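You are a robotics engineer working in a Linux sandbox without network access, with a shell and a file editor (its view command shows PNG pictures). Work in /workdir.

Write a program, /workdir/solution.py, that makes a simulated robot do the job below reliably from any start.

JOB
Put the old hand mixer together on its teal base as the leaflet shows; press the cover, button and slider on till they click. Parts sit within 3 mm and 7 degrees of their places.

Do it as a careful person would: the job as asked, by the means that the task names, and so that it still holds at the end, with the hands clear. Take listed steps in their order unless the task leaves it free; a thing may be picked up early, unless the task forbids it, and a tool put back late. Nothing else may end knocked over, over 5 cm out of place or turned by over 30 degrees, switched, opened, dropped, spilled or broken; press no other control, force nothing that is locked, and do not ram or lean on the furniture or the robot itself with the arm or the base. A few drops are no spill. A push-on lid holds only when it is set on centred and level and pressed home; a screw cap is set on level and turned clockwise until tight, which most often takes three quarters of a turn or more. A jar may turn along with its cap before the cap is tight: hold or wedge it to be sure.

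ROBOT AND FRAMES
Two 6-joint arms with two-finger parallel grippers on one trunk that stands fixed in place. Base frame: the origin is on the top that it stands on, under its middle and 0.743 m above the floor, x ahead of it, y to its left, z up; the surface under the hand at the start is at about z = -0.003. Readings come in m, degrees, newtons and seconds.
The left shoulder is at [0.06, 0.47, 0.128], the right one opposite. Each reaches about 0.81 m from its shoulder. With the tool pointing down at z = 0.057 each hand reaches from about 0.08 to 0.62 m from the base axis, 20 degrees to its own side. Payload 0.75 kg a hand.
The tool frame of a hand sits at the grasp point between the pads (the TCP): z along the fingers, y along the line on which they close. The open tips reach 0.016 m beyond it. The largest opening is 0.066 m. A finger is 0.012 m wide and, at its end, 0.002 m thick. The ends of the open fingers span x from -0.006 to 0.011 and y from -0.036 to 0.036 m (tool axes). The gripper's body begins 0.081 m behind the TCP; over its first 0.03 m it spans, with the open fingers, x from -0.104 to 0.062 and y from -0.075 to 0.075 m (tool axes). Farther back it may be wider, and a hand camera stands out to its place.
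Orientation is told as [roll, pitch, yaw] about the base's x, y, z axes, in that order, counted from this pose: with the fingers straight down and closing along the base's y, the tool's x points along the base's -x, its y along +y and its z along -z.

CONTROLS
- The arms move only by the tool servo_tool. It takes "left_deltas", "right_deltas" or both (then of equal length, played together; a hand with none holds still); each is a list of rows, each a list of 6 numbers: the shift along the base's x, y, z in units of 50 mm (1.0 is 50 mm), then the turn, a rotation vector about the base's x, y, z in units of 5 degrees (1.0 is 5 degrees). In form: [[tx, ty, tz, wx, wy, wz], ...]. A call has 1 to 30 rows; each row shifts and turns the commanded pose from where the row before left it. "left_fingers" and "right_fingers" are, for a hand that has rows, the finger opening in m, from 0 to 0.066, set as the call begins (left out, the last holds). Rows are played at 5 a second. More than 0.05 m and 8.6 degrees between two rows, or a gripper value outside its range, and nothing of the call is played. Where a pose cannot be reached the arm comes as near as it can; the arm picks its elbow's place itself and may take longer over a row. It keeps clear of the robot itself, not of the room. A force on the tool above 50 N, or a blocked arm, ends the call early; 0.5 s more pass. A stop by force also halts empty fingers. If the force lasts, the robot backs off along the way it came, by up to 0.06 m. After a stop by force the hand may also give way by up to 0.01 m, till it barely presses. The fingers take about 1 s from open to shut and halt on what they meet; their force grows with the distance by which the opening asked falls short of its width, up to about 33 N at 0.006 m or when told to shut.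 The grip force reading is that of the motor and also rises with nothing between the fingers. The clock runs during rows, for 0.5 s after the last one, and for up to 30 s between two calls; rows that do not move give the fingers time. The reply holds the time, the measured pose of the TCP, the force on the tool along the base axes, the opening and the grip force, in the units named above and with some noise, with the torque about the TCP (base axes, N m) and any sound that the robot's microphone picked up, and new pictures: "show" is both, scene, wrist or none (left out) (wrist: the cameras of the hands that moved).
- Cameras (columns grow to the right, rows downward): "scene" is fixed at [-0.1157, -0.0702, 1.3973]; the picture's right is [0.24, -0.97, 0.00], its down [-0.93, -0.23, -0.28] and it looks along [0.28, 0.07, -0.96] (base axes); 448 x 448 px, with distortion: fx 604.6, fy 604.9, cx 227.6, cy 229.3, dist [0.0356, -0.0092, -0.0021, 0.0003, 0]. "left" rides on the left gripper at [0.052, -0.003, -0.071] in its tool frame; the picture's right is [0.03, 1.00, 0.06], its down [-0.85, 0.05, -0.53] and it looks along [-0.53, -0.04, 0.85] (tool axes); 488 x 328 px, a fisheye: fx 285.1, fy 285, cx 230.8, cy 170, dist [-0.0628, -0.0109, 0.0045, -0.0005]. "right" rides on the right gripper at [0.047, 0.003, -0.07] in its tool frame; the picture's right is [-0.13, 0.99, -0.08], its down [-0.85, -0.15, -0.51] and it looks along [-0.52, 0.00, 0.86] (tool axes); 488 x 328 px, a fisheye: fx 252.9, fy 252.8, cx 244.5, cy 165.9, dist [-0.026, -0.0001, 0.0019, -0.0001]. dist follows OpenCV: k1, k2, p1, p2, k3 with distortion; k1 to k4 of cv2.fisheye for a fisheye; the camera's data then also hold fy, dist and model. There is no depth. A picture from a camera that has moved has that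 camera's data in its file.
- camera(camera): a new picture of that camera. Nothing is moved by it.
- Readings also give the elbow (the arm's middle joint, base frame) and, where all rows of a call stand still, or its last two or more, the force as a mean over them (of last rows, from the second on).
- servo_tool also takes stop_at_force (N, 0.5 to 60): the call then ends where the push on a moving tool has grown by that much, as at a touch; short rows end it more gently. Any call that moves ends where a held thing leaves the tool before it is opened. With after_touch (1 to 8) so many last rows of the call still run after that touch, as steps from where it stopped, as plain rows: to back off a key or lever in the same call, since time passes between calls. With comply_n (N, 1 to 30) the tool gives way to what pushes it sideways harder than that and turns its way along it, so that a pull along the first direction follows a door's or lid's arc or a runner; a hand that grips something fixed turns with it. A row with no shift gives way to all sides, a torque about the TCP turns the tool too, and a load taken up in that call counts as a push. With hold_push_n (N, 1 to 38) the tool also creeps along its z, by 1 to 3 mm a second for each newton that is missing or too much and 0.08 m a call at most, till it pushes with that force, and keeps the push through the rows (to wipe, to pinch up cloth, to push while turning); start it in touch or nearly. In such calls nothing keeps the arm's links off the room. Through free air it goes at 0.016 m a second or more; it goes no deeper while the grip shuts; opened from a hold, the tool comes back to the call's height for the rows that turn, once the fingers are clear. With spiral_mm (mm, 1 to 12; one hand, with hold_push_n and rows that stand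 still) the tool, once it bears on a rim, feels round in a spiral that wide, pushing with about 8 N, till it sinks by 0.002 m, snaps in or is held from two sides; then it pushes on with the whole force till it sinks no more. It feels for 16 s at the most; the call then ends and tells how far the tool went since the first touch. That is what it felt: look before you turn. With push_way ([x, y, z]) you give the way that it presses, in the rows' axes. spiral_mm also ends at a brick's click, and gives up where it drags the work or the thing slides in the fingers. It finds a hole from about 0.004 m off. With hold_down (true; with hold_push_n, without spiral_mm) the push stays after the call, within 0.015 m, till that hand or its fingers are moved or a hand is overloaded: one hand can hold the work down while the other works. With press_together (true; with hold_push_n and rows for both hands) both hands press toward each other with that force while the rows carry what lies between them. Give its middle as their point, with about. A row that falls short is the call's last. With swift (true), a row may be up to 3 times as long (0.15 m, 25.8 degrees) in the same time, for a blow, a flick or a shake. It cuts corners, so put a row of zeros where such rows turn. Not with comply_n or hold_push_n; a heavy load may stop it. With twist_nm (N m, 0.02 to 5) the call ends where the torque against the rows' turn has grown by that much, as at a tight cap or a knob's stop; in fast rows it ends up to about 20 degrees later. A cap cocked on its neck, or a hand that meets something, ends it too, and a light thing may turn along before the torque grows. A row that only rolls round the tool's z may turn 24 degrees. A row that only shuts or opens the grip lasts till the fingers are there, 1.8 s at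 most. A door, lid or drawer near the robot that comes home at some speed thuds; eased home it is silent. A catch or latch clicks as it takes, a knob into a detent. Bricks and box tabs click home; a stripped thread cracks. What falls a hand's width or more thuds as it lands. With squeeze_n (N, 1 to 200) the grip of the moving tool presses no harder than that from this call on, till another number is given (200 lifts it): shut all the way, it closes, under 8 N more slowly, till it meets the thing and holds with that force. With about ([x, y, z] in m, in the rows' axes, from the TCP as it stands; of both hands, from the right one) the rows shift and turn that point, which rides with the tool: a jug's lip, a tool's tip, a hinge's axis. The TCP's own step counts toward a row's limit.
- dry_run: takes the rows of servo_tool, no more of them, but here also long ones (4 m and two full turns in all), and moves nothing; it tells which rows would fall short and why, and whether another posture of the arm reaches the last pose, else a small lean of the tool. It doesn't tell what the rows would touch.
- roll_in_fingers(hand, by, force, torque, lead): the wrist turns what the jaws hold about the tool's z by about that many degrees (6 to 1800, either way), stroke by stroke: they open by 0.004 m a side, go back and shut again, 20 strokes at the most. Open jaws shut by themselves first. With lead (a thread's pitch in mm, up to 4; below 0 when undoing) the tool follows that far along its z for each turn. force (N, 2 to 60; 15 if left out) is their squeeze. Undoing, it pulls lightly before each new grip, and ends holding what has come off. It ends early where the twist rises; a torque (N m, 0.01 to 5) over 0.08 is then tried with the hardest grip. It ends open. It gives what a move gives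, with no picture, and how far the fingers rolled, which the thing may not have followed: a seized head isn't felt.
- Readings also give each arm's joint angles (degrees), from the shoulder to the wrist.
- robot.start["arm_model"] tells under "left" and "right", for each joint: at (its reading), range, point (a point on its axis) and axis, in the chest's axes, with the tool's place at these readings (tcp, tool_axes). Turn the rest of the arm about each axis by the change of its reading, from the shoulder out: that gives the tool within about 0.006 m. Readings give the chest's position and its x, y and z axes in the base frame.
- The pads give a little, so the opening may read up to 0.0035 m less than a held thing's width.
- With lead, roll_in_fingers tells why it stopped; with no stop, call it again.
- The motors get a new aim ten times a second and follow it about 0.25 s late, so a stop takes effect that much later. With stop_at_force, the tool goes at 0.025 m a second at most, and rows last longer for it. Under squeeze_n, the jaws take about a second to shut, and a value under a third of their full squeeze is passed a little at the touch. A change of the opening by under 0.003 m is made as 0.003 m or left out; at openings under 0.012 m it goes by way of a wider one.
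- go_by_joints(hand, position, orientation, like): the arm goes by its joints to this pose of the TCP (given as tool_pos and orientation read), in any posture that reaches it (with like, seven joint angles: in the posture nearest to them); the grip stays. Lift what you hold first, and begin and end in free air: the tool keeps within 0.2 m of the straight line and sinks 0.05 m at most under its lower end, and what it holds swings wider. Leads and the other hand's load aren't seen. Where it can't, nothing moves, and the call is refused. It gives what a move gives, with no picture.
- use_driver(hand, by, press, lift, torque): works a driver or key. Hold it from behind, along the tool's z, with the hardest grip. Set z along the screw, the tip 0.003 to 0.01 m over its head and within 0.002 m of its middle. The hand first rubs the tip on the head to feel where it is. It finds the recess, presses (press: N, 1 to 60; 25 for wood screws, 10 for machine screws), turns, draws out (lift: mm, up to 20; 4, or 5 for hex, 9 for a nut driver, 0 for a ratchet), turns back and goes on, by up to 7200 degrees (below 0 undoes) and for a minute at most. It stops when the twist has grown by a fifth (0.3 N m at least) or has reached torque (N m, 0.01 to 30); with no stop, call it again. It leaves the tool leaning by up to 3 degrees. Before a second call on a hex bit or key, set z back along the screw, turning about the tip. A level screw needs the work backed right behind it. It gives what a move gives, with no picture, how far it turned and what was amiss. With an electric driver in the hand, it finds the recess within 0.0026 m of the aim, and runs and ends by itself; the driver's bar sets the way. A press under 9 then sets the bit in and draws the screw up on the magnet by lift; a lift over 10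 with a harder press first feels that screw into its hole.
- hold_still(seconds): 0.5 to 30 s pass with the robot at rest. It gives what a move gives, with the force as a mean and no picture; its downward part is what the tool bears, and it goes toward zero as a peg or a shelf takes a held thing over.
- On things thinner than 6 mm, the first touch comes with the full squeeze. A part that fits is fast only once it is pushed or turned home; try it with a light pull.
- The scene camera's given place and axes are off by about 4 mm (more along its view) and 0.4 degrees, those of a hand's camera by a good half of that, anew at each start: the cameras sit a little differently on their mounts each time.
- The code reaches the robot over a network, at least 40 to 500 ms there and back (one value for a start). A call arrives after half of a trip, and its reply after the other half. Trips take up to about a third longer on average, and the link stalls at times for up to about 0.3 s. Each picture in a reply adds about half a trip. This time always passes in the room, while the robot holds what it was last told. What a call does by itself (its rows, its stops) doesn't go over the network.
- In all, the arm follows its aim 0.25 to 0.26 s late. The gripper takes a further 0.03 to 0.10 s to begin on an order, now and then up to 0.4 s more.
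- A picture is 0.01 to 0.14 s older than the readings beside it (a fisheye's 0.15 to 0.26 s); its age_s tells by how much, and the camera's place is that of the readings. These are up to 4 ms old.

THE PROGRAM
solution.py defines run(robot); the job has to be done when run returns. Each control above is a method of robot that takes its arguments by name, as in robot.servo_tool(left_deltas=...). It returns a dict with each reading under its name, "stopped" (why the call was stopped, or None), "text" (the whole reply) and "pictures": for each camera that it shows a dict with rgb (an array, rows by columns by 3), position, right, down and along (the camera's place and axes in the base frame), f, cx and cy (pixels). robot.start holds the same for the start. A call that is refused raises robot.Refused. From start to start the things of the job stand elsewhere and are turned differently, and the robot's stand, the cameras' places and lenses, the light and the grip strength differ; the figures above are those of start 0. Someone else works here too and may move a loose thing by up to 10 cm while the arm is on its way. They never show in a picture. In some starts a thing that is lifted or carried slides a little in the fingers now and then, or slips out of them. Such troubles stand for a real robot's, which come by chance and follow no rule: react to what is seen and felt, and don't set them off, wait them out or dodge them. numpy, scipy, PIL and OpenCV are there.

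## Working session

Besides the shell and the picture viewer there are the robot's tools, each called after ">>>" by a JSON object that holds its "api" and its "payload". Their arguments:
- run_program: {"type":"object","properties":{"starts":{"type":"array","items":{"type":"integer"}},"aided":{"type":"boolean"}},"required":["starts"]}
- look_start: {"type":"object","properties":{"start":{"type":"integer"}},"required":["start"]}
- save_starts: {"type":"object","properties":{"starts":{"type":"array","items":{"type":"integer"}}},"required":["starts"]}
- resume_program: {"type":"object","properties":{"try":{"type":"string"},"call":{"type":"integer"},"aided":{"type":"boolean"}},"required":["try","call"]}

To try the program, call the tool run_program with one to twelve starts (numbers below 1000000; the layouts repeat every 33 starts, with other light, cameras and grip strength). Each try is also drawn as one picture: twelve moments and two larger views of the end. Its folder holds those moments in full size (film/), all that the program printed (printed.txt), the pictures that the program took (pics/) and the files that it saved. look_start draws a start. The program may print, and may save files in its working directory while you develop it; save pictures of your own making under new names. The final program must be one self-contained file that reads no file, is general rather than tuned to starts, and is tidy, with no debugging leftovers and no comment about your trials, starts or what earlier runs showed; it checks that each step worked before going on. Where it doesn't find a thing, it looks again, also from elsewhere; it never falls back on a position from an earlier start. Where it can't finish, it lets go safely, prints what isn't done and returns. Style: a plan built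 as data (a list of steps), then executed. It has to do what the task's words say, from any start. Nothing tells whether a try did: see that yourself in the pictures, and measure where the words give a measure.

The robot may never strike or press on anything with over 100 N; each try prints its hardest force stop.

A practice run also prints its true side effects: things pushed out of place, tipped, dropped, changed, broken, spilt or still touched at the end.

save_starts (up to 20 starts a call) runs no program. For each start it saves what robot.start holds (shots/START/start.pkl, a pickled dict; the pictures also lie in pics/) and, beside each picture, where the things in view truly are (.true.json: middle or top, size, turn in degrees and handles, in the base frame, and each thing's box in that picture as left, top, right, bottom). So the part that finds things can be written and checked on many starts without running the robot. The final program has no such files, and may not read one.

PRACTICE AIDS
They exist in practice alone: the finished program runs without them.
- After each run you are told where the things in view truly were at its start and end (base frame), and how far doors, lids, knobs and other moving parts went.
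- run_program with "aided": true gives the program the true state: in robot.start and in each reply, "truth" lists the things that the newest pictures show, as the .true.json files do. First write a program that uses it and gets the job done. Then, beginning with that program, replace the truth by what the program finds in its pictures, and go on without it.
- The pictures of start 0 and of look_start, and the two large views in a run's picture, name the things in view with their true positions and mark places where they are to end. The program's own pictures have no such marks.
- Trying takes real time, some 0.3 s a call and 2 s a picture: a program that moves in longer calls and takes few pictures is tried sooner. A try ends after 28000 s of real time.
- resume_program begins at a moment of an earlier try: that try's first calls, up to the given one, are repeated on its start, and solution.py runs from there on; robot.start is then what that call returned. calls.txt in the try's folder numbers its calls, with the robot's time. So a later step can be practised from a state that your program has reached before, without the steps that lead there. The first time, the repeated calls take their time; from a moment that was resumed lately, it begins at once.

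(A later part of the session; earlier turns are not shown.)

```bash
cd /workdir && cat src/d_parts.py src/e_net.py
```

```text
from c_view import *

# ---------------------------------------------------------------- the mixer's parts and the robot's links

def base_shape():
    skins = [casing([(None, 0), (3, 0), (0, 3), (0, 25.6), (4, 25.9), (4, 31), (6, 31), (6, 4), (None, 4)],
                    [SHELL] * 5 + [RIM, TRAY, TRAY]),
             lathe([(11.3, 4), (11.3, 18), (9, 18), (9, 4)], [TRAY, RIM, TRAY], -26, -21),
             prism([(12.8, 11.8, 4), (12.8, 11.8, 21.9), (10.6, 9.6, 21.9), (10.6, 9.6, 4)], [TRAY, RIM, TRAY], -26, 21)]
    for side in (1, -1):
        skins.append(lathe([(8.6, 4), (8.6, 18), (5.4, 18), (4.7, 17), (4.7, 4), (0, 4.1)],
                           [TRAY, BRASS, BRASS, HOLE, HOLE], -60, side * 17.5))
        skins.append(box(19.8, 1.1, 4, 15.9, [TRAY, TRAY, RIM], 22, side * 23.7))
        skins += [box(1.1, 4, 4, 15.9, [TRAY, TRAY, RIM], x, side * 20.8) for x in (3.3, 40.7)]
    return Shape(*skins)


def motor_shape():
    axle = shift(z=18) @ ry(90)
    front = [(0, -94), (2.7, -94), (2.7, -68.5), (2, -68.5), (2, -28), (10, -28), (15, -23.5), (15, -17)]
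    back = [(15, 17), (15, 23.5), (10, 28), (2, 28), (2, 33.3), (16.8, 33.3), (16.8, 41), (0, 41)]
    return Shape(box(17, 22, 0, 36, [STACK_TOP, STACK, STACK_TOP]), moved(axle, lathe(front, [SHAFT] * 4 + [COIL] * 3, corners=14)),
                 moved(axle, lathe(back, [COIL] * 3 + [FAN] * 4, corners=14)))


def bridge_shape():
    skins = [lathe([(3.5, 7.6), (3.5, 31.2), (2.7, 32), (0, 32)], POST, corners=16)]
    for side in (1, -1):
        outer = [oblong(11, 13.5, z, 0, 0, side * 13.5, 6) for z in (0, 7.6)]
        inner = [oblong(5, 5, z, 5, 0, side * 17.5, 6) for z in (0, 7.6)]
        skins.append((np.array([inner[0], *outer, inner[1], inner[0]]), [PLATE, PLATE_SIDE, PLATE, HOLE]))
    return Shape(*skins)


def cover_shape():
    turns = np.linspace(0, 90, 5)
    fillet = [(10.8 - 10.8 * np.cos(turn), 41.2 + 10.8 * np.sin(turn)) for turn in np.radians(turns)]
    stations = [shift(-3.2, 0, 52), *(shift(19.7, 0, 69.2) @ ry(turns) @ shift(-22.9)),
                *(shift(47, 0, 69.2) @ ry(90 + turns) @ shift(-22.9)), shift(69.9, 0, 52) @ ry(180)]
    return Shape(casing([(None, 49), (10, 49), (2.5, 42), (2.5, 0), (0, 0), *fillet, (None, 52)],
                        [LINING] * 3 + [BRIM] + [HOOD] * 6),
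                 (apply(np.array(stations), circle(9.4, 0, corners=12)), HANDLE),
                 lathe([(0, 48.9), (5.3, 48.9), (5.3, 52.1), (0, 52.1)], HOLE, -60, corners=16),
                 box(6.6, 5.1, 48.9, 52.1, HOLE, -26, 21))


def finger_skin(side):
    """An open triangular frame: pairs of points (x, z) on its outer and on its inner border."""
    ribs = [(9.5, 16.2, 2.9, -1), (12.7, -1, 2.9, -1), (15.7, -17, 5.9, -17), (19.4, -36.5, 10.6, -42.1),
            (27.2, -42.1, 19.4, -51.5), (28, -51, 19.7, -53.1), (24.8, -55.9, 18.5, -54.5), (19.4, -58.1, 17.5, -54.5),
            (19.4, -81, 17.5, -54.5), (-18.8, -81, -18, -54.5), (-18.8, -57.8, -18, -54.5), (-22.4, -56.8, -18, -54.5),
            (-27.4, -52.5, -14.7, -46), (-19.7, -33, -9.6, -33), (-13.4, -17, -3.4, -17), (-7.1, -1, 2.9, -1),
            (-0.3, 16.2, 2.9, -1)]
    corners = np.reshape(ribs + ribs[:1], (-1, 2, 2))[:, [0, 1, 1, 0]]
    x, z = corners[..., 0], corners[..., 1]
    y = np.where([1, 1, 0, 0], np.interp(z, [-57, 16.2], [8.1, -0.3]),
                 np.interp(z, [-55, -45, -33, -17, -1, 16.2], [26, 23.7, 21.6, 17.1, 9.1, 1.4]))
    return np.stack([x, side * y, z], -1)[:, ::side], ROBOT


OPEN = 0.066
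FINGERS = {side: Shape(finger_skin(side)) for side in (1, -1)}
LINKS = [
    Shape(block((-215, 102), (-102, 102), (-128, -118)), block((-195, 0), (-45, 45), (-118, -75)),
          lathe([(0, -118), (95, -118), (95, -110), (60, -110), (60, -48), (0, -48)], ROBOT, corners=8)),
    Shape(block((-22, 22), (-56, 56), (-48, 16))),
    Shape(block((-15, 15), (-55, 55), (-12, 50)), block((-10, 10), (-20, 20), (50, 280)),
          block((-12, 74), (-50, 50), (279, 321))),
    Shape(block((-12, 50), (-55, 55), (-14, 14)), block((50, 155), (-20, 20), (-10, 10)),
          block((150, 200), (-22, 22), (-17, 38))),
    Shape(block((0, 115), (-29, 29), (-20, 20))),
    Shape(block((-14, 36), (-29, 29), (-15, 22)), block((30, 70), (-19, 19), (-14, 38))),
    Shape(block((-34, 14), (-16, 16), (-130, -98)), block((-24, 28), (-75, 75), (-101, -81)),
          block((-62, -14), (-15, 15), (-134, -112)),
          moved(shift(-84, 0, -117) @ ry(25), block((-21, 21), (-21, 21), (-13, 11))))]
CAMERA = Shape(block((-9, 9), (-6, 6), (-13, -1)))
MAST = Shape(lathe([(0, -10), (55, -10), (55, 45), (35, 45), (35, 500), (0, 500)], ROBOT, corners=12))

# A hold: where the pads lie on a part (mm), its width there, the bearings along which they may close, how much less
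# it is liked than others, how far the tips reach past it, and whether it will do for fitting the part.
Hold = namedtuple("Hold", "at width bearings cost depth fits", defaults=((0,), 0.0, 4.0, True))
# rests: directions in a part that may point up where it lies; it may be put down in the first `steady` of them.
# turns: the turns about z that leave it alike.
Kind = namedtuple("Kind", "shape rests steady holds turns", defaults=([UP], 1, [], (0,)))
ROUND = tuple(range(0, 360, 15))
SIDES = [UP, (1, 0, 0), -UP, (0, 1, 0), (-1, 0, 0), (0, -1, 0)]
ALONG, ACROSS = (0, 180), (90, 270)

FACES = {PINE: (np.eye(4), (390, 155)), CARD: (shift(y=-95) @ rx(62) @ shift(y=149), (210, 149))}

KINDS = {
    "fingers": Kind(Shape(*(moved(shift(y=side * OPEN / 2 / MM), finger_skin(side)) for side in (1, -1)))),
    "board": Kind(Shape(box(*FACES[PINE][1], -18, 0, [ROOM, ROOM, PINE]))),
    "leaflet": Kind(Shape(moved(FACES[CARD][0], box(*FACES[CARD][1], -1.5, 1.5, CARD)), box(210, 96, 0, 2, ROOM))),
    "base": Kind(base_shape(), [UP], 1,
                 [Hold((x, y, 22), 5.5, ACROSS, abs(x) / 30, 7) for x in (-5, 20, 50) for y in (-37, 37)]),
    "capacitor": Kind(Shape(lathe([(0, 0), (7.8, 0), (7.8, 35.2), (6.1, 36), (0, 36)], [CAN] * 3 + [CAN_TOP])),
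                      SIDES[:3], 2, [Hold((0, 0, 28), 16), Hold((0, 0, 9), 16, cost=0.5)], ROUND),
    "switch": Kind(Shape(prism([(0, 0, 0), (10, 9, 0), (10, 9, 43.8), (2.8, 2, 43.8), (2.8, 2, 88), (0, 0, 88)],
                               [BLOCK, BLOCK, BLOCK_TOP, LEVER, LEVER]),
                         *(box(7.2, 0.15, 23.4, 33.6, CONTACTS, 0, y) for y in (-9, 9))),
                   SIDES[:4], 2, [Hold((0, 0, z), width, (way,), cost) for z, cost in ((36, 0), (14, 0.5))
                                  for width, way in ((20, 0), (18, 90))], ALONG),
    "gear": Kind(Shape(lathe([(0, 0), (3.2, 0), (4, 0.8), (4, 15), (13.2, 15), (13.2, 23), (7, 23), (7, 31), (4.1, 31),
                              (4.1, 41.2), (3.3, 42), (0, 42)],
                             [SPINDLE] * 3 + [WHEEL] * 3 + [HUB] * 2 + [PIN] * 3, corners=16)),
                 [(0.9, 0, -0.44), UP, -UP, (0.85, 0, 0.53), (1, 0, 0)], 1,
                 [Hold((0, 0, 29), 14), Hold((0, 0, 37), 8.2, cost=0.6), Hold((0, 0, 19), 26.5, cost=0.3, depth=5),
                  Hold((0, 0, 6), 8, cost=0.6)], ROUND),
    "motor": Kind(motor_shape(), [UP, (0, 1, 0), (0, -1, 0), -UP], 3,
                  [Hold((0, 0, 25), 44, ACROSS), Hold((0, 0, 18), 44, ACROSS, 0.5, 0)]),
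    "bridge": Kind(bridge_shape(), [UP, (1, 0, 0), (0.95, 0, -0.3), (0, 1, 0)], 2,
                   [Hold((0, 0, 5.5), 54, (90,), depth=3), Hold((0, 0, 5.5), 22, depth=3),
                    Hold((0, 0, 20), 7, range(0, 180, 30), 1.0)], ALONG),
    "spring": Kind(Shape(lathe([(5, 0), (6.5, 0), (6.5, 14), (5, 14), (5, 0)], [WIRE] * 3 + [BORE], corners=16)),
                   SIDES[:2], 2, [Hold((0, 0, 7.5), 13), Hold((0, 0, 8.5), 13, cost=1.5, depth=1.5)], ROUND),
    "plunger": Kind(Shape(lathe([(0, 11), (4.3, 11), (4.3, 0), (9, 0), (9, 14), (4, 14), (4, 37.2), (3.2, 38), (0, 38)],
                                [HOLE, HOLE, CUP, CUP, CUP_TOP] + [STEM] * 3, corners=16)),
                    SIDES[:2], 2, [Hold((0, 0, 8), 17.5), Hold((0, 0, 30), 8, cost=0.8)], ROUND),
    "cover": Kind(cover_shape(), [rx(tilt)[2, :3] for tilt in (0, 121, -121, 95, -95, 140, -140, 162, -162)], 3,
                  [*(Hold((x, 0, 92), 19, ACROSS, (x - 21) / 20, 9) for x in (21, 34)),
                   *(Hold((x, 0, 67), 19, ALONG, 0.5 + abs(x) / 15, 8, False) for x in (-3.2, 69.9)),
                   *(Hold((x, y, 8), 2.5, ACROSS, 1.5 + abs(x) / 30, 8, False) for x in (-40, 0, 40) for y in (-38.7, 38.7)),
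                   *(Hold((x, 0, 8), 2.5, ALONG, 4, 8, False) for x in (-88.7, 88.7))]),
    "button": Kind(Shape(lathe([(0, 10), (4.5, 10), (4.5, 0), (10, 0), (10, 13.5), (8.7, 15.1), (0, 15.1)],
                               [HOLE] * 2 + [KNOB] * 3 + [KNOB_TOP])), SIDES[:3], 3, [Hold((0, 0, 8), 20)], ROUND),
    "slider": Kind(Shape(prism([(0, 0, 10), (3.6, 2.6, 10), (3.6, 2.6, 0), (11, 7.2, 0), (11, 7.2, 13.5), (0, 0, 13.5)],
                               [HOLE] * 2 + [SLIDE] * 2 + [SLIDE_TOP])),
                   SIDES[:4], 4, [Hold((0, 0, 7.5), 15, (90,)), Hold((0, 0, 7.5), 22)], ALONG),
}
from d_parts import *

# ---------------------------------------------------------------- telling surfaces apart in a picture

class Labeller:
    """A small U-Net, trained on pictures of these parts, that gives every other pixel's chance to bear each label."""
    WIDTHS, DEPTHS = (24, 40, 56, 64), (1, 2, 1, 2)

    def __init__(self, packed):
        sizes = []
        for level, (before, width, depth) in enumerate(zip((3, *self.WIDTHS), self.WIDTHS, self.DEPTHS)):
            sizes += [(1 if level else 9, 4 * before, width)] + [(9, width, width)] * depth
        for before, width in zip(self.WIDTHS[::-1], self.WIDTHS[-2::-1]):
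            sizes += [(1, before, width), (9, width, width)]
        data, self.layers = io.BytesIO(zlib.decompress(base64.b85decode("".join(packed.split())))), []
        for size in [*sizes, (1, self.WIDTHS[0], 48), (1, 48, LABELS)]:
            step, bias = np.frombuffer(data.read(4 * size[2]), np.float16).reshape(2, -1).astype(np.float32)
            self.layers.append((np.frombuffer(data.read(np.prod(size)), np.int8).reshape(size) * step, bias))

    @staticmethod
    def convolve(image, weights, bias):
        high, wide, deep = image.shape
        if len(weights) == 1:
            return (image.reshape(-1, deep) @ weights[0] + bias).reshape(high, wide, -1)
        flat, row = np.pad(image, ((1, 2), (1, 0), (0, 0))).reshape(-1, deep), wide + 1
        total = np.tile(bias, (high * row, 1))
        for tap, matrix in enumerate(weights):
            total += flat[tap // 3 * row + tap % 3:][:high * row] @ matrix
        return total.reshape(high, row, -1)[:, :wide]

    def __call__(self, rgb):
        high, wide = rgb.shape[:2]
        image = np.pad((np.log(rgb + np.float32(12)) - 4.3) / 0.7, ((0, -high % 16), (0, -wide % 16), (0, 0)), "edge")
        layers, levels = iter(self.layers), []
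        for depth in self.DEPTHS:
            image = np.concatenate([image[down::2, right::2] for down in (0, 1) for right in (0, 1)], 2)
            image = np.maximum(self.convolve(image, *next(layers)), 0)
            for _ in range(depth):
                image = np.maximum(image + self.convolve(image, *next(layers)), 0)
            levels.append(image)
        for level in levels[-2::-1]:
            image = level + self.convolve(image, *next(layers)).repeat(2, 0).repeat(2, 1)
            image = np.maximum(image + self.convolve(image, *next(layers)), 0)
        image = np.maximum(self.convolve(image[:high // 2, :wide // 2], *next(layers)), 0)
        odds = np.exp(np.clip(self.convolve(image, *next(layers)), -25, 60)).transpose(2, 0, 1).copy()
        return odds / odds.sum(0)
```

```bash
cd /workdir && cat src/f_belief.py src/g_world.py
```

```text
from e_net import *

# ---------------------------------------------------------------- what is known, and how well

def doubt(millimetres, degrees):
    return np.r_[np.broadcast_to(millimetres, 3) * MM, np.broadcast_to(degrees, 3)]


def adjoint(frame):
    """Turns a small motion given in a frame into the same motion given in the outer frame."""
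    out = np.zeros((6, 6))
    out[:3, :3] = out[3:, 3:] = frame[:3, :3]
    out[:3, 3:] = np.radians(np.cross(frame[:3, 3], frame[:3, :3].T).T)
    return out


class Belief:
    """A Kalman filter over all that is estimated from pictures."""

    def __init__(self, size=146):
        self.spread = np.zeros((size, size))
        self.unknowns = []

    def surprise(self, rows, misses):
        """By how many standard deviations such readings differ from what is expected."""
        return np.sqrt(misses @ np.linalg.solve(rows @ self.spread @ rows.T + np.eye(len(rows)), misses))

    def correct(self, rows, misses):
        """Takes in readings of unit noise which say that rows @ (change of the estimates) = misses."""
        shared = self.spread @ rows.T
        gain = shared @ inv(rows @ shared + np.eye(len(rows)))
        self.spread -= (gain @ shared.T + shared @ gain.T) / 2
        step = gain @ misses
        for unknown in self.unknowns:
            unknown.move(step[unknown.slots])


class Unknown:
    """Some numbers in the belief."""

    def __init__(self, belief, value, doubts):
        self.belief, self.value = belief, value
        self.slots = sum(len(unknown.slots) for unknown in belief.unknowns) + np.arange(len(doubts))
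        belief.unknowns.append(self)
        self.loosen(np.diag(doubts))

    def loosen(self, doubts, keep=1.0):
        spread = self.belief.spread
        spread[self.slots] *= keep
        spread[:, self.slots] *= keep
        spread[np.ix_(self.slots, self.slots)] += doubts @ doubts.T

    def move(self, step):
        self.value = self.value + step


class Placed(Unknown):
    """A pose in the belief, relative to whatever carries it."""

    def __init__(self, belief, carrier, frame, doubts):
        super().__init__(belief, frame, doubts)
        self.carrier = carrier

    def move(self, step):
        self.value = self.value @ nudged(np.eye(4), step)

    def pose(self):
        return self.carrier.pose() @ self.value if self.carrier else self.value

    def sway(self):
        """How it moves in the base frame with each number of the belief."""
        rows = self.carrier.sway() if self.carrier else np.zeros((6, len(self.belief.spread)))
        rows[:, self.slots] += adjoint(self.pose())
        return rows

    def put(self, frame, doubts, keep=0.0):
        """Sets the pose; the doubts are along the carrier's axes."""
        self.value = inv(self.carrier.pose()) @ frame if self.carrier else frame
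        self.loosen(adjoint(pose(axes=self.value[:3, :3].T)) * doubts, keep)

    def unsettle(self, doubts, pivot=None):
        """Allows for a small unseen motion about its origin, or about a frame of its carrier."""
        self.loosen(adjoint(inv(self.value) @ (pose(self.value[:3, 3]) if pivot is None else pivot)) * doubts)

    def pass_to(self, carrier):
        frame, rows = self.pose(), self.sway()
        if carrier:
            rows -= carrier.sway()
        change = np.eye(len(self.belief.spread))
        change[self.slots] = adjoint(inv(frame)) @ rows
        self.belief.spread = change @ self.belief.spread @ change.T
        self.carrier = carrier
        self.put(frame, doubt(0, 0), keep=1.0)


class Thing(Placed):
    """A thing of the job. The board and the parts share one scale, which differs from day to day."""

    def __init__(self, belief, kind, scale):
        super().__init__(belief, None, np.eye(4), doubt(0, 0))
        self.kind, self.scale = kind, scale
        self.shape, self.rests, self.steady, self.holds, self.turns = KINDS[kind]
        self.found = self.fitted = self.grounded = False
        self.misses, self.clearest, self.gripped, self.votes, self.tried = 0, 0, 0.0, 0.0, []

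    def size(self):
        return float(self.scale.value[0])

    def sized(self, frame=None):
        return (self.pose() if frame is None else frame) * ([self.size()] * 3 + [1])

    def middle(self):
        return apply(self.sized(), self.shape.middle)

    def covers(self, point):
        """Whether a point lies over or under it."""
        return (abs(apply(inv(self.sized()), point)) < self.shape.points.max(0))[:2].all()

    def turn_between(self, a, b, turns=None):
        """By how many degrees two of its poses differ, as far as that can be told."""
        if self.turns is ROUND:
            return angle(a[:3, 2], b[:3, 2])
        return length(rotation_vector(a @ rz(turns or self.turns) @ inv(b))).min()

    def tool_for(self, frame, grasp, like):
        """The tool's pose that holds it in this grasp and pose; of several, the one turned most like `like`."""
        tools = frame @ rz(range(360) if self.turns is ROUND else self.turns) @ grasp
        return tools[(tools * like)[:, :3, :3].sum((1, 2)).argmax()]

    def faced(self):
        """Whether it is clear which of its sides bear the contacts, if it has any."""
        return CONTACTS not in self.shape.own or self.votes > 0.3


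# ---------------------------------------------------------------- the arms

UPPER_ARM, FOREARM, HAND = (0.06, 0.3), 0.3, 0.1997
LOWEST, HIGHEST = np.array([-150, -50, 24, -168, 14, -170]), np.array([150, 66, 152, 168, 122, 170])
TIP = shift(4.6 * MM, 0, 16 * MM)


def chain(joints):
    """The frames of an arm's links in the frame of its shoulder; the last one is the tool's."""
    q = np.moveaxis(joints, -1, 0)
    steps = (rz(0 * q[0]), rz(q[0]), ry(q[1]), shift(UPPER_ARM[0], 0, UPPER_ARM[1]) @ ry(q[2] - 90),
             shift(FOREARM - 0.1) @ rx(q[3]), shift(0.1) @ ry(q[4]), rx(q[5]) @ shift(HAND) @ ry(90))
    return np.array(list(itertools.accumulate(steps, np.matmul)))


def joints_for(tools):
    """The joint angles, elbow up, for tool poses in the frame of the shoulder."""
    def corner(a, b, opposite):
        return np.degrees(np.arccos(np.clip((a * a + b * b - opposite ** 2) / (2 * a * b), -1, 1)))

    wrist = tools[..., :3, 3] - HAND * tools[..., :3, 2]
    far, upper, crook = length(wrist), np.hypot(*UPPER_ARM), bearing(*UPPER_ARM[::-1])
    waist = bearing(wrist[..., 0], wrist[..., 1])
    shoulder = bearing(wrist[..., 2], length(wrist[..., :2])) - corner(upper, far, FOREARM) - crook
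    elbow = 180 - corner(upper, FOREARM, far) + crook
    rest = np.moveaxis(ry(90 - shoulder - elbow) @ rz(-waist) @ tools @ ry(-90), (-2, -1), (0, 1))
    return np.stack([waist, shoulder, elbow, bearing(-rest[2, 0], rest[1, 0]),
                     bearing(rest[0, 0], np.hypot(rest[1, 0], rest[2, 0])), bearing(rest[0, 2], rest[0, 1])], -1)


def joint_twists(links):
    axes = np.array([link[:3, axis] for link, axis in zip(links[1:], (2, 1, 1, 0, 1, 2))])
    return np.c_[np.radians(np.cross(links[1:, :3, 3], axes)), axes].T


def camera_pose(picture):
    axes = np.transpose([picture["right"], picture["down"], picture["along"]])
    return pose(picture["position"], Rotation.from_matrix(axes).as_matrix())


class Arm:
    """An arm as it truly stands: the motors' readings, corrected by what the pictures have shown."""
    PLAY = np.array([0.05, 0.05, 0.06, 0.1, 0.1, 0.15])

    def __init__(self, belief, hand, start):
        self.hand, self.side = hand, SIDE[hand]
        self.signs = np.array([-self.side, 1, 1, -self.side, 1, -self.side])
        self.shoulder = shift(0.06, 0.47 * self.side, 0.128)
        self.stand = Placed(belief, None, self.shoulder, doubt((4, 4, 2), (0.35, 0.35, 0)))
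        self.offsets = Unknown(belief, np.zeros(6), [0.8, 0.5, 0.6, 2, 2, 2.5])
        self.play = Unknown(belief, np.zeros(6), self.PLAY)
        self.read(start)
        self.seen_at = self.joints
        mount = inv(self.nominal(self.joints)) @ camera_pose(start["pictures"][hand])
        self.camera = Placed(belief, self, mount, doubt(2.3, 0.2))
        self.lens = Lens(start["pictures"][hand])

    def read(self, reply):
        """Takes the joint angles from a reply, refined by its finer reading of the tool's place."""
        joints = np.delete(reply[f"{self.hand}_joint angles"], 2) * self.signs
        links = self.shoulder @ chain(joints)
        rows = (adjoint(pose(-links[-1, :3, 3])) @ joint_twists(links))[:3] / MM
        miss = (reply[f"{self.hand}_tool_pos"] - links[-1, :3, 3]) / MM
        self.joints = joints + np.linalg.solve(rows.T @ rows + 3 * np.eye(6), rows.T @ miss)
        self.opening = reply[f"{self.hand}_opening"]

    def refresh_play(self):
        """The play in the joints falls anew as the arm moves."""
        keep = np.exp(-length(self.joints - self.seen_at) / 25)
        self.play.value = self.play.value * keep
        self.play.loosen(np.diag(self.PLAY) * np.sqrt(1 - keep ** 2), keep)
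        self.seen_at = self.joints

    def nominal(self, joints):
        return self.shoulder @ chain(joints)[-1]

    def links(self, joints=None):
        return self.stand.value @ chain((self.joints if joints is None else joints) + self.offsets.value + self.play.value)

    def pose(self, joints=None):
        return self.links(joints)[-1]

    def sway(self):
        rows = self.stand.sway()
        rows[:, self.offsets.slots] = rows[:, self.play.slots] = joint_twists(self.links())
        return rows

    def solve(self, tools):
        return joints_for(inv(self.stand.value) @ tools) - self.offsets.value - self.play.value

    def leeway(self, joints):
        """How far (degrees) a posture is from the joints' limits and from swinging the elbow out over the table's side."""
        elbow = apply(rz(joints[..., 0]) @ ry(joints[..., 1]), (UPPER_ARM[0], 0, UPPER_ARM[1]))
        return np.minimum(np.minimum(joints - LOWEST, HIGHEST - joints).min(-1), 300 * (0.085 - self.side * elbow[..., 1]))

    def bodies(self, joints=None, opening=None):
        """Its shapes with their frames: the two fingers, the camera, then the links from the stand out."""
        links = self.links(joints)
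        opening = self.opening if opening is None else opening
        return [*((FINGERS[side], links[-1] @ shift(y=side * opening / 2)) for side in (1, -1)),
                (CAMERA, links[-1] @ self.camera.value), *zip(LINKS, links)]
from f_belief import *

# ---------------------------------------------------------------- the work place

PARTS = ("base", "cover", "motor", "switch", "bridge", "plunger", "button", "slider", "capacitor", "spring", "gear", "gear")
POT = Shape(lathe([(0, 0), (90, 0), (90, 260), (0, 260)], ROOM, corners=12))
BOARD_THICKNESS, BOARD_HOLES = 18 * MM, 14 * MM


class World:
    """The arms and the things, as far as they are known."""

    def __init__(self, start):
        self.belief = Belief()
        self.arms = {hand: Arm(self.belief, hand, start) for hand in HANDS}
        self.scale, unscaled = Unknown(self.belief, np.array([0.97]), [0.03]), Unknown(self.belief, np.ones(1), [1e-5])
        self.parts = [Thing(self.belief, kind, self.scale) for kind in PARTS]
        self.base, self.cover = self.parts[:2]
        self.board, self.leaflet = Thing(self.belief, "board", self.scale), Thing(self.belief, "leaflet", unscaled)
        self.board.value = shift(0.33, 0, 0.012) @ rz(-90)
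        self.leaflet.value = shift(0.58, 0, self.table()) @ rz(-90)
        self.fingers = {arm: Thing(self.belief, "fingers", unscaled) for arm in self.arms.values()}
        for arm, fingers in self.fingers.items():
            fingers.carrier = arm
            fingers.put(arm.pose(), doubt(0.15, 0.3))

    def read(self, reply):
        """Takes in the arms' readings; fingers that have closed further have lost what they held."""
        for arm in self.arms.values():
            arm.read(reply)
            held = self.held_by(arm)
            if held and arm.opening < min(held.gripped / 2, 5 * MM):
                held.pass_to(None)
                held.found = False

    def mate(self, arm):
        return self.arms[OTHER[arm.hand]]

    def held_by(self, arm):
        return next((part for part in self.parts if part.carrier is arm), None)

    def table(self):
        return self.board.value[2, 3] - BOARD_THICKNESS * self.board.size()

    def above_ground(self, points):
        """How far points are from the board and the table."""
        local = abs(apply(inv(self.board.sized()), points) - self.board.shape.middle) - np.ptp(self.board.shape.points, axis=0) / 2
        board = (length(np.maximum(local, 0)) + np.minimum(local.max(-1), 0)) * self.board.size()
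        return np.minimum(board, points[..., 2] - self.table())

    def ground_under(self, point):
        return self.board.value[2, 3] if self.board.covers(point) else self.table()

    def hovering(self, thing):
        """The lowest point of a thing, and its height over what it would stand on."""
        points = apply(thing.sized(), thing.shape.points)
        foot = points[points[:, 2].argmin()]
        ground = self.ground_under(thing.middle())
        if thing.kind == "gear" and ground > max(self.table(), foot[2] + BOARD_HOLES / 2):
            ground -= BOARD_HOLES * thing.size()
        return foot, foot[2] - ground

    def ground(self, thing):
        """Takes in that a loose thing lies on one of its sides on the board or the table, if the pictures bear that out."""
        def assume(rows, misses):
            if self.belief.surprise(rows, misses) < 3:
                self.belief.correct(rows, misses)

        ups = ((thing.pose() @ rz(thing.turns))[:, :3, :3] @ np.transpose(thing.rests)).swapaxes(1, 2)
        turn, rest = np.unravel_index(ups[..., 2].argmax(), ups.shape[:2])
        slack = 0.25 if np.abs(thing.rests[rest]).max() == 1 else 3.0
        assume(thing.sway()[3:5] / slack, rotation_vector(swing(ups[turn, rest], UP))[:2] / slack)
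        foot, height = self.hovering(thing)
        rows = adjoint(pose(-foot)) @ (thing.sway() - self.board.sway())
        if thing is self.base or not self.base.covers(foot):
            assume(rows[2:3] / (0.5 * MM), np.array([-height / (0.5 * MM)]))
        thing.grounded = True

    def seat(self, thing, at):
        """Takes in that a part stands at this point of the base, within the play that it has there."""
        thing.pass_to(self.base)
        thing.fitted, slack = True, doubt((0.6, 0.6, 0.3), 1.0)[:5]
        rows = np.zeros((5, len(self.belief.spread)))
        rows[:, thing.slots] = adjoint(pose(axes=thing.value[:3, :3]))[:5] / slack[:, None]
        self.belief.correct(rows, np.r_[at - thing.value[:3, 3], rotation_vector(swing(thing.value[:3, 2], UP))[:2]] / slack)

    def scenery(self):
        """The leaflet, and the pots that stand in the corners to either side of it."""
        x, y = self.leaflet.value[:2, 3]
        return [(self.leaflet.shape, self.leaflet.value), *((POT, shift(x + 0.02, y + side * 0.52, self.table())) for side in (1, -1))]

    def bodies(self, eye, without=(), postures={}):
        """All shapes with their frames as the eye has them; postures: other joints and openings than the arms have now."""
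        bodies = [(part.shape, part.sized()) for part in self.parts if part.found and part not in without]
        if self.board.found:
            bodies.append((self.board.shape, shift(z=-2 * MM) @ self.board.sized()))
        bodies += [body for arm in self.arms.values() for body in arm.bodies(*postures.get(arm, ()))]
        return [(shape, eye @ frame) for shape, frame in bodies]
```

```bash
cd /workdir && cat src/h_space.py src/i_motion.py
```

```text
from g_world import *

# ---------------------------------------------------------------- free space

ROOMY = 0.03


def hand_cloud(arm, opening):
    """Points on a hand in its tool frame, and the room that each must keep; the fingertips may go closest."""
    points = [apply(arm.camera.value, CAMERA.cloud(8 * MM)), LINKS[-1].cloud(14 * MM)]
    for side, finger in FINGERS.items():
        fine, coarse = finger.cloud(3 * MM), finger.cloud(7 * MM)
        points.append(np.r_[fine[fine[:, 2] > 0], coarse[coarse[:, 2] <= 0]] + (0, side * opening / 2, 0))
    points = np.concatenate(points)
    return points, 1.2 * MM + 0.055 * (TIP[2, 3] - points[:, 2])


class Space:
    """All that an arm has to keep clear of."""
    margin = 0.012

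    def __init__(self, world, arm, opening=None, without=(), load=None, other=True, extra=()):
        """load: a thing and its pose in the tool frame (else what the hand holds); other: whether the other arm counts."""
        self.world, self.arm = world, arm
        self.hand, self.room = hand_cloud(arm, arm.opening if opening is None else opening)
        held = world.held_by(arm)
        thing, frame = load or (held, held and held.value)
        if thing and thing not in without:
            points = apply(thing.sized(frame), thing.shape.cloud(thing.shape.radius / 8))
            self.hand, self.room = np.r_[self.hand, points], np.r_[self.room, np.full(len(points), 2 * MM)]
        mate = world.mate(arm)
        things = [each for each in world.parts if each.found and each not in (thing, *without) and each.carrier is not arm
                  and (other or each.carrier is not mate)]
        placed = [(MAST, np.eye(4)), (LINKS[0], arm.stand.value), (LINKS[0], mate.stand.value), *world.scenery()]
        clouds = [apply(each.sized(), each.shape.cloud(2.5 * MM)) for each in things]
        if other:
            placed += mate.bodies()[4:-1]
            clouds.append(apply(mate.pose(), hand_cloud(mate, mate.opening)[0]))
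        clouds += [apply(frame, shape.cloud(14 * MM)) for shape, frame in placed]
        self.tree = cKDTree(np.concatenate([*clouds, *extra]), balanced_tree=False)

    def distances(self, points, far=ROOMY):
        return np.minimum(self.world.above_ground(points), self.tree.query(points, eps=0.15, distance_upper_bound=far + 0.01)[0])

    def hand_gap(self, tools, far=ROOMY):
        return np.minimum((self.distances(apply(tools, self.hand), far) - self.room).min(-1), far)

    def gap(self, joints, far=ROOMY):
        """The room that is left round the arm in these postures, up to `far`."""
        links = self.arm.links(joints)
        points = np.concatenate([apply(links[number], LINKS[number].cloud(25 * MM)) for number in (3, 4, 5)], -2)
        turret = apply(inv(self.arm.stand.value) @ links[-1], self.hand[::4])
        turret[..., 2] = np.maximum(turret[..., 2] - 0.04, 0)
        return np.min([self.hand_gap(links[-1], far), self.distances(points, far + 0.01).min(-1) - 0.016,
                       length(turret).min(-1) - 0.085], axis=0)

    def passable(self, start, end, gaps, margin):
        """Whether the joints can go straight from start to end; near a tight end less room is asked for."""
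        travel = abs(end - start) @ [0.009, 0.009, 0.007, 0.004, 0.004, 0.002] / 1.5
        shares = np.linspace(0, 1, int(travel / (margin + 0.002)) + 3)[1:-1]
        needed = np.minimum(gaps[0] + 0.1 * travel * shares, gaps[1] + 0.1 * travel * (1 - shares))
        needed = np.minimum(np.minimum(needed, 0.7 * needed) - 1.5 * MM, margin)
        return all((self.gap(start + shares[first::4, None] * (end - start), margin + MM) > needed[first::4]).all()
                   for first in (2, 0, 1, 3) if first < len(shares))

    def way_out(self, joints, dice):
        """Postures that lead from this one up and into the open."""
        way = []
        for stride in (0.02, 0.035, 0.05, 0.06):
            steps = stride * unit(np.r_[[UP], dice.normal(UP / 2, 1, (11, 3))])
            options = self.arm.solve(pose(steps) @ self.arm.pose(joints))
            merit = self.gap(options) + 0.1 * steps[:, 2] + 0.003 * np.minimum(self.arm.leeway(options), 2)
            joints = options[merit.argmax()]
            way.append(joints)
        return way

    def route(self, goal):
        """Postures that lead from where the arm is to the goal, or None."""
        arm, dice = self.arm, np.random.default_rng(1)
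        nodes = ends = np.array([arm.joints, goal])
        gaps, verdicts = self.gap(ends), {}
        if self.passable(*ends, gaps, self.margin):
            return ends
        fresh = self.way_out(ends[0], dice) + self.way_out(ends[1], dice)
        for margin, spread in ((self.margin, 0.5), (0.8 * self.margin, 1), (0.6 * self.margin, 1), (0.35 * self.margin, 1.5)):
            blends = np.r_[np.zeros((6, 6)), np.ones((6, 6)), dice.choice([0, 0.5, 1], (8, 6))]
            fresh = np.array([*fresh, *(ends[0] + blends * (ends[1] - ends[0]) + spread * dice.normal(
                [10 * arm.side, -22, 5, 0, 0, 0], [15, 10, 15, 10, 10, 10], blends.shape))])
            fresh = fresh[arm.leeway(fresh) > 0]
            room = self.gap(fresh, 0.02)
            nodes, gaps = np.r_[nodes, fresh[room > margin / 2]], np.r_[gaps, room[room > margin / 2]]
            costs = length((nodes[:, None] - nodes) * [1, 1, 0.8, 0.4, 0.4, 0.25]) + 3 + 8000 * np.maximum(0.018 - gaps, 0)
            fresh, verdicts = [], {edge: good for edge, good in verdicts.items() if good}
            while True:
                for edge, good in verdicts.items():
                    costs[edge] *= good
                before = dijkstra(costs, indices=0, return_predecessors=True)[1]
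                if before[1] < 0:
                    break
                way = [1]
                while way[0]:
                    way.insert(0, before[way[0]])
                for edge in zip(way, way[1:]):
                    if edge not in verdicts:
                        verdicts[edge] = self.passable(*nodes[list(edge)], gaps[list(edge)], margin)
                    if not verdicts[edge]:
                        break
                else:
                    return nodes[way]
        return None
from h_space import *

# ---------------------------------------------------------------- moving the arms

ROW = np.array([0.05] * 3 + [5.0] * 3)
DOWN = ry(180)
GIVE = np.array([0.47, 0.47, 0.47, 0.5, 0.5, 5.5])
LEARNING = np.array([0.15, 0.2, 0.2, 0.03, 0.03, 0.15])


class Trouble(Exception):
    """A step did not go as it should."""


class NoWay(Trouble):
    """An arm can't get to where it should."""


def sag(joints):
    """By how much (degrees) the soft joints give under the arm's own weight."""
    links = chain(joints * [0, 1, 1, 1, 1, 1])
    elbow, wrist, tool = (links[number][..., 0, 3] for number in (3, 5, 6))
    forearm = 1.8 * (wrist - elbow) + 0.5 * (tool - wrist)
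    return np.stack([0 * elbow, forearm + 3.3 * elbow, forearm, *[0 * elbow] * 3], -1)


class Driver:
    """Plays paths on the robot. It leads each joint by what sag and friction will take from it."""

    def __init__(self, robot, world):
        self.robot, self.world = robot, world
        self.orders = {hand: arm.nominal(arm.joints - sag(arm.joints)) for hand, arm in world.arms.items()}
        self.leads = {hand: np.outer([-1, 1], [0.3, 0.55, 0.4, 0, 0, 0.3]) for hand in HANDS}
        self.synced = set()
        self.reply, self.clicks = robot.start, 0

    def call(self, name, **arguments):
        self.reply = getattr(self.robot, name)(**arguments)
        self.world.read(self.reply)
        self.clicks += any("heard" in line and ("snap" in line or "click" in line) for line in self.reply["text"].splitlines())
        return self.reply

    def sync(self, arm):
        """Gives the arm an absolute order, from which the following rows count."""
        joints = arm.joints - sag(arm.joints)
        order = arm.nominal(joints)
        with contextlib.suppress(self.robot.Refused):
            self.call("go_by_joints", hand=arm.hand, position=order[:3, 3].tolist(),
                      orientation=Rotation.from_matrix((order @ DOWN)[:3, :3]).as_euler("xyz", degrees=True).tolist(),
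                      like=np.insert(joints * arm.signs, 2, 0).tolist())
            self.orders[arm.hand] = order
            self.synced.add(arm.hand)

    def play(self, arm, orders, fingers=None, **options):
        """Sends tool poses as rows; tells whether all of them were played."""
        if arm.hand not in self.synced:
            self.sync(arm)
        if fingers is not None:
            options[f"{arm.hand}_fingers"] = float(np.clip(fingers, 0, OPEN))
        for first in range(0, len(orders), 30):
            poses = np.r_[[self.orders[arm.hand]], orders[first:first + 30]]
            reply = self.call("servo_tool", **{f"{arm.hand}_deltas": (step_between(poses[:-1], poses[1:]) / ROW).tolist()}, **options)
            self.orders[arm.hand] = poses[-1]
            if reply["stopped"] or "out of reach" in reply["text"]:
                self.orders[arm.hand] = arm.nominal(arm.joints)
                self.synced.discard(arm.hand)
                return False
        return True

    def follow(self, arm, postures, speed=1.0, free=True, rest=0, **options):
        """Goes through the postures, easing in and out. free: whether nothing is touched on the way."""
        way = np.r_[[arm.joints], postures]
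        dense = np.concatenate([np.linspace(a, b, 8, endpoint=False) for a, b in zip(way, way[1:])] + [way[-1:]])
        tools = arm.nominal(dense)
        steps = step_between(tools[:-1], tools[1:])
        effort = np.r_[0, np.cumsum(np.maximum(length(steps[:, :3]) / 0.04, length(steps[:, 3:]) / 6.5))] / speed
        count = int(effort[-1] + 2.5)
        pace = np.cumsum(np.minimum(np.minimum(np.arange(count) + 1.2, 0.8 * np.arange(count)[::-1] + 0.5), 2))
        path = np.transpose([np.interp(pace / pace[-1] * effort[-1], effort, joint) for joint in dense.T])
        senses = np.array(list(itertools.accumulate(np.diff(np.r_[way[:1], path], axis=0) / 0.04,
                                                    lambda sense, step: np.clip(sense + step, -1, 1), initial=np.zeros(6))))[1:]
        shares = np.stack([1 - senses, 1 + senses], 1) / 2
        orders = arm.nominal(path - sag(path) + (shares * self.leads[arm.hand]).sum(1))
        done = self.play(arm, np.r_[orders, orders[-1:].repeat(rest, 0)], **options)
        if done and free:
            self.leads[arm.hand] += LEARNING * (shares[-1] > 0.9) * np.clip(path[-1] - arm.joints, -0.4, 0.4)
        return done

    def travel(self, arm, goal, fingers=None):
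        """Takes the arm to a posture by a free way, and opens or shuts the fingers as far as there is room for it."""
        space = Space(self.world, arm, max(arm.opening, fingers or 0))
        early, late = space.gap(np.array([arm.joints, goal])) > 4 * MM
        narrowing = fingers is None or fingers < arm.opening + 3 * MM
        at_once = narrowing or early and late
        way = (space if at_once else Space(self.world, arm)).route(goal) if arm.leeway(goal) > -1 else None
        if way is None:
            raise NoWay(f"the {arm.hand} arm has no free way")
        if not self.follow(arm, way[1:], 0.7 if self.world.held_by(arm) else 1.0, rest=1, fingers=fingers if at_once else None):
            raise Trouble(f"the {arm.hand} arm was held up on its way")
        if late and not at_once:
            self.grip(arm, fingers)

    def withdraw(self, arm):
        """Draws a hand out of a tight place: an empty one along its fingers, a loaded one upward."""
        if Space(self.world, arm).gap(arm.joints) < 6 * MM:
            self.glide(arm, shift(z=0.04) @ arm.pose() if self.world.held_by(arm) else arm.pose() @ shift(z=-0.04), 0.2, free=False)

    def glide(self, arm, tool, speed=0.3, **options):
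        """Takes the tool to a pose in a straight line."""
        start = arm.pose()
        step = step_between(start, tool)
        return self.follow(arm, arm.solve(np.array([nudged(start, step * share) for share in np.linspace(0.2, 1, 5)])), speed, **options)

    def settle(self, arm, tool, point=TIP[:3, 3], within=0.5 * MM):
        """Brings a point of the tool to rest close to where that pose has it; gives the distance left."""
        for _ in range(6):
            miss = apply(arm.pose(), point) - apply(tool, point)
            if length(miss * [1, 1, 0.6]) < within or not self.glide(arm, tool):
                break
        return length(apply(arm.pose(), point) - apply(tool, point))

    def grip(self, arm, opening):
        self.play(arm, self.orders[arm.hand][None].repeat(2, 0), opening)

    def press(self, arm, most):
        """Pushes straight down on what the hand rests on, harder and harder up to `most` newtons, until it clicks.
        The soft joints are wound up each by its own share, so that the fingers don't push sideways."""
        tip, clicks, force = apply(arm.pose(), TIP[:3, 3]), self.clicks, 0.0
        slack = arm.joints - sag(arm.joints)
        winding = -GIVE * np.degrees(adjoint(pose(-tip)) @ joint_twists(arm.links()))[2]
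        while force < most and self.clicks == clicks and length((apply(arm.pose(), TIP[:3, 3]) - tip) * (1, 1, 0.5)) < 5 * MM:
            forces = np.linspace(force, min(force + 6, most), 4)[1:]
            if not self.play(arm, arm.nominal(slack + np.outer(forces, winding))):
                return self.clicks > clicks
            force = forces[-1]
        self.play(arm, arm.nominal(slack + np.outer(np.linspace(force, 0, int(force / 5) + 3)[1:], winding)))
        return self.clicks > clicks
```

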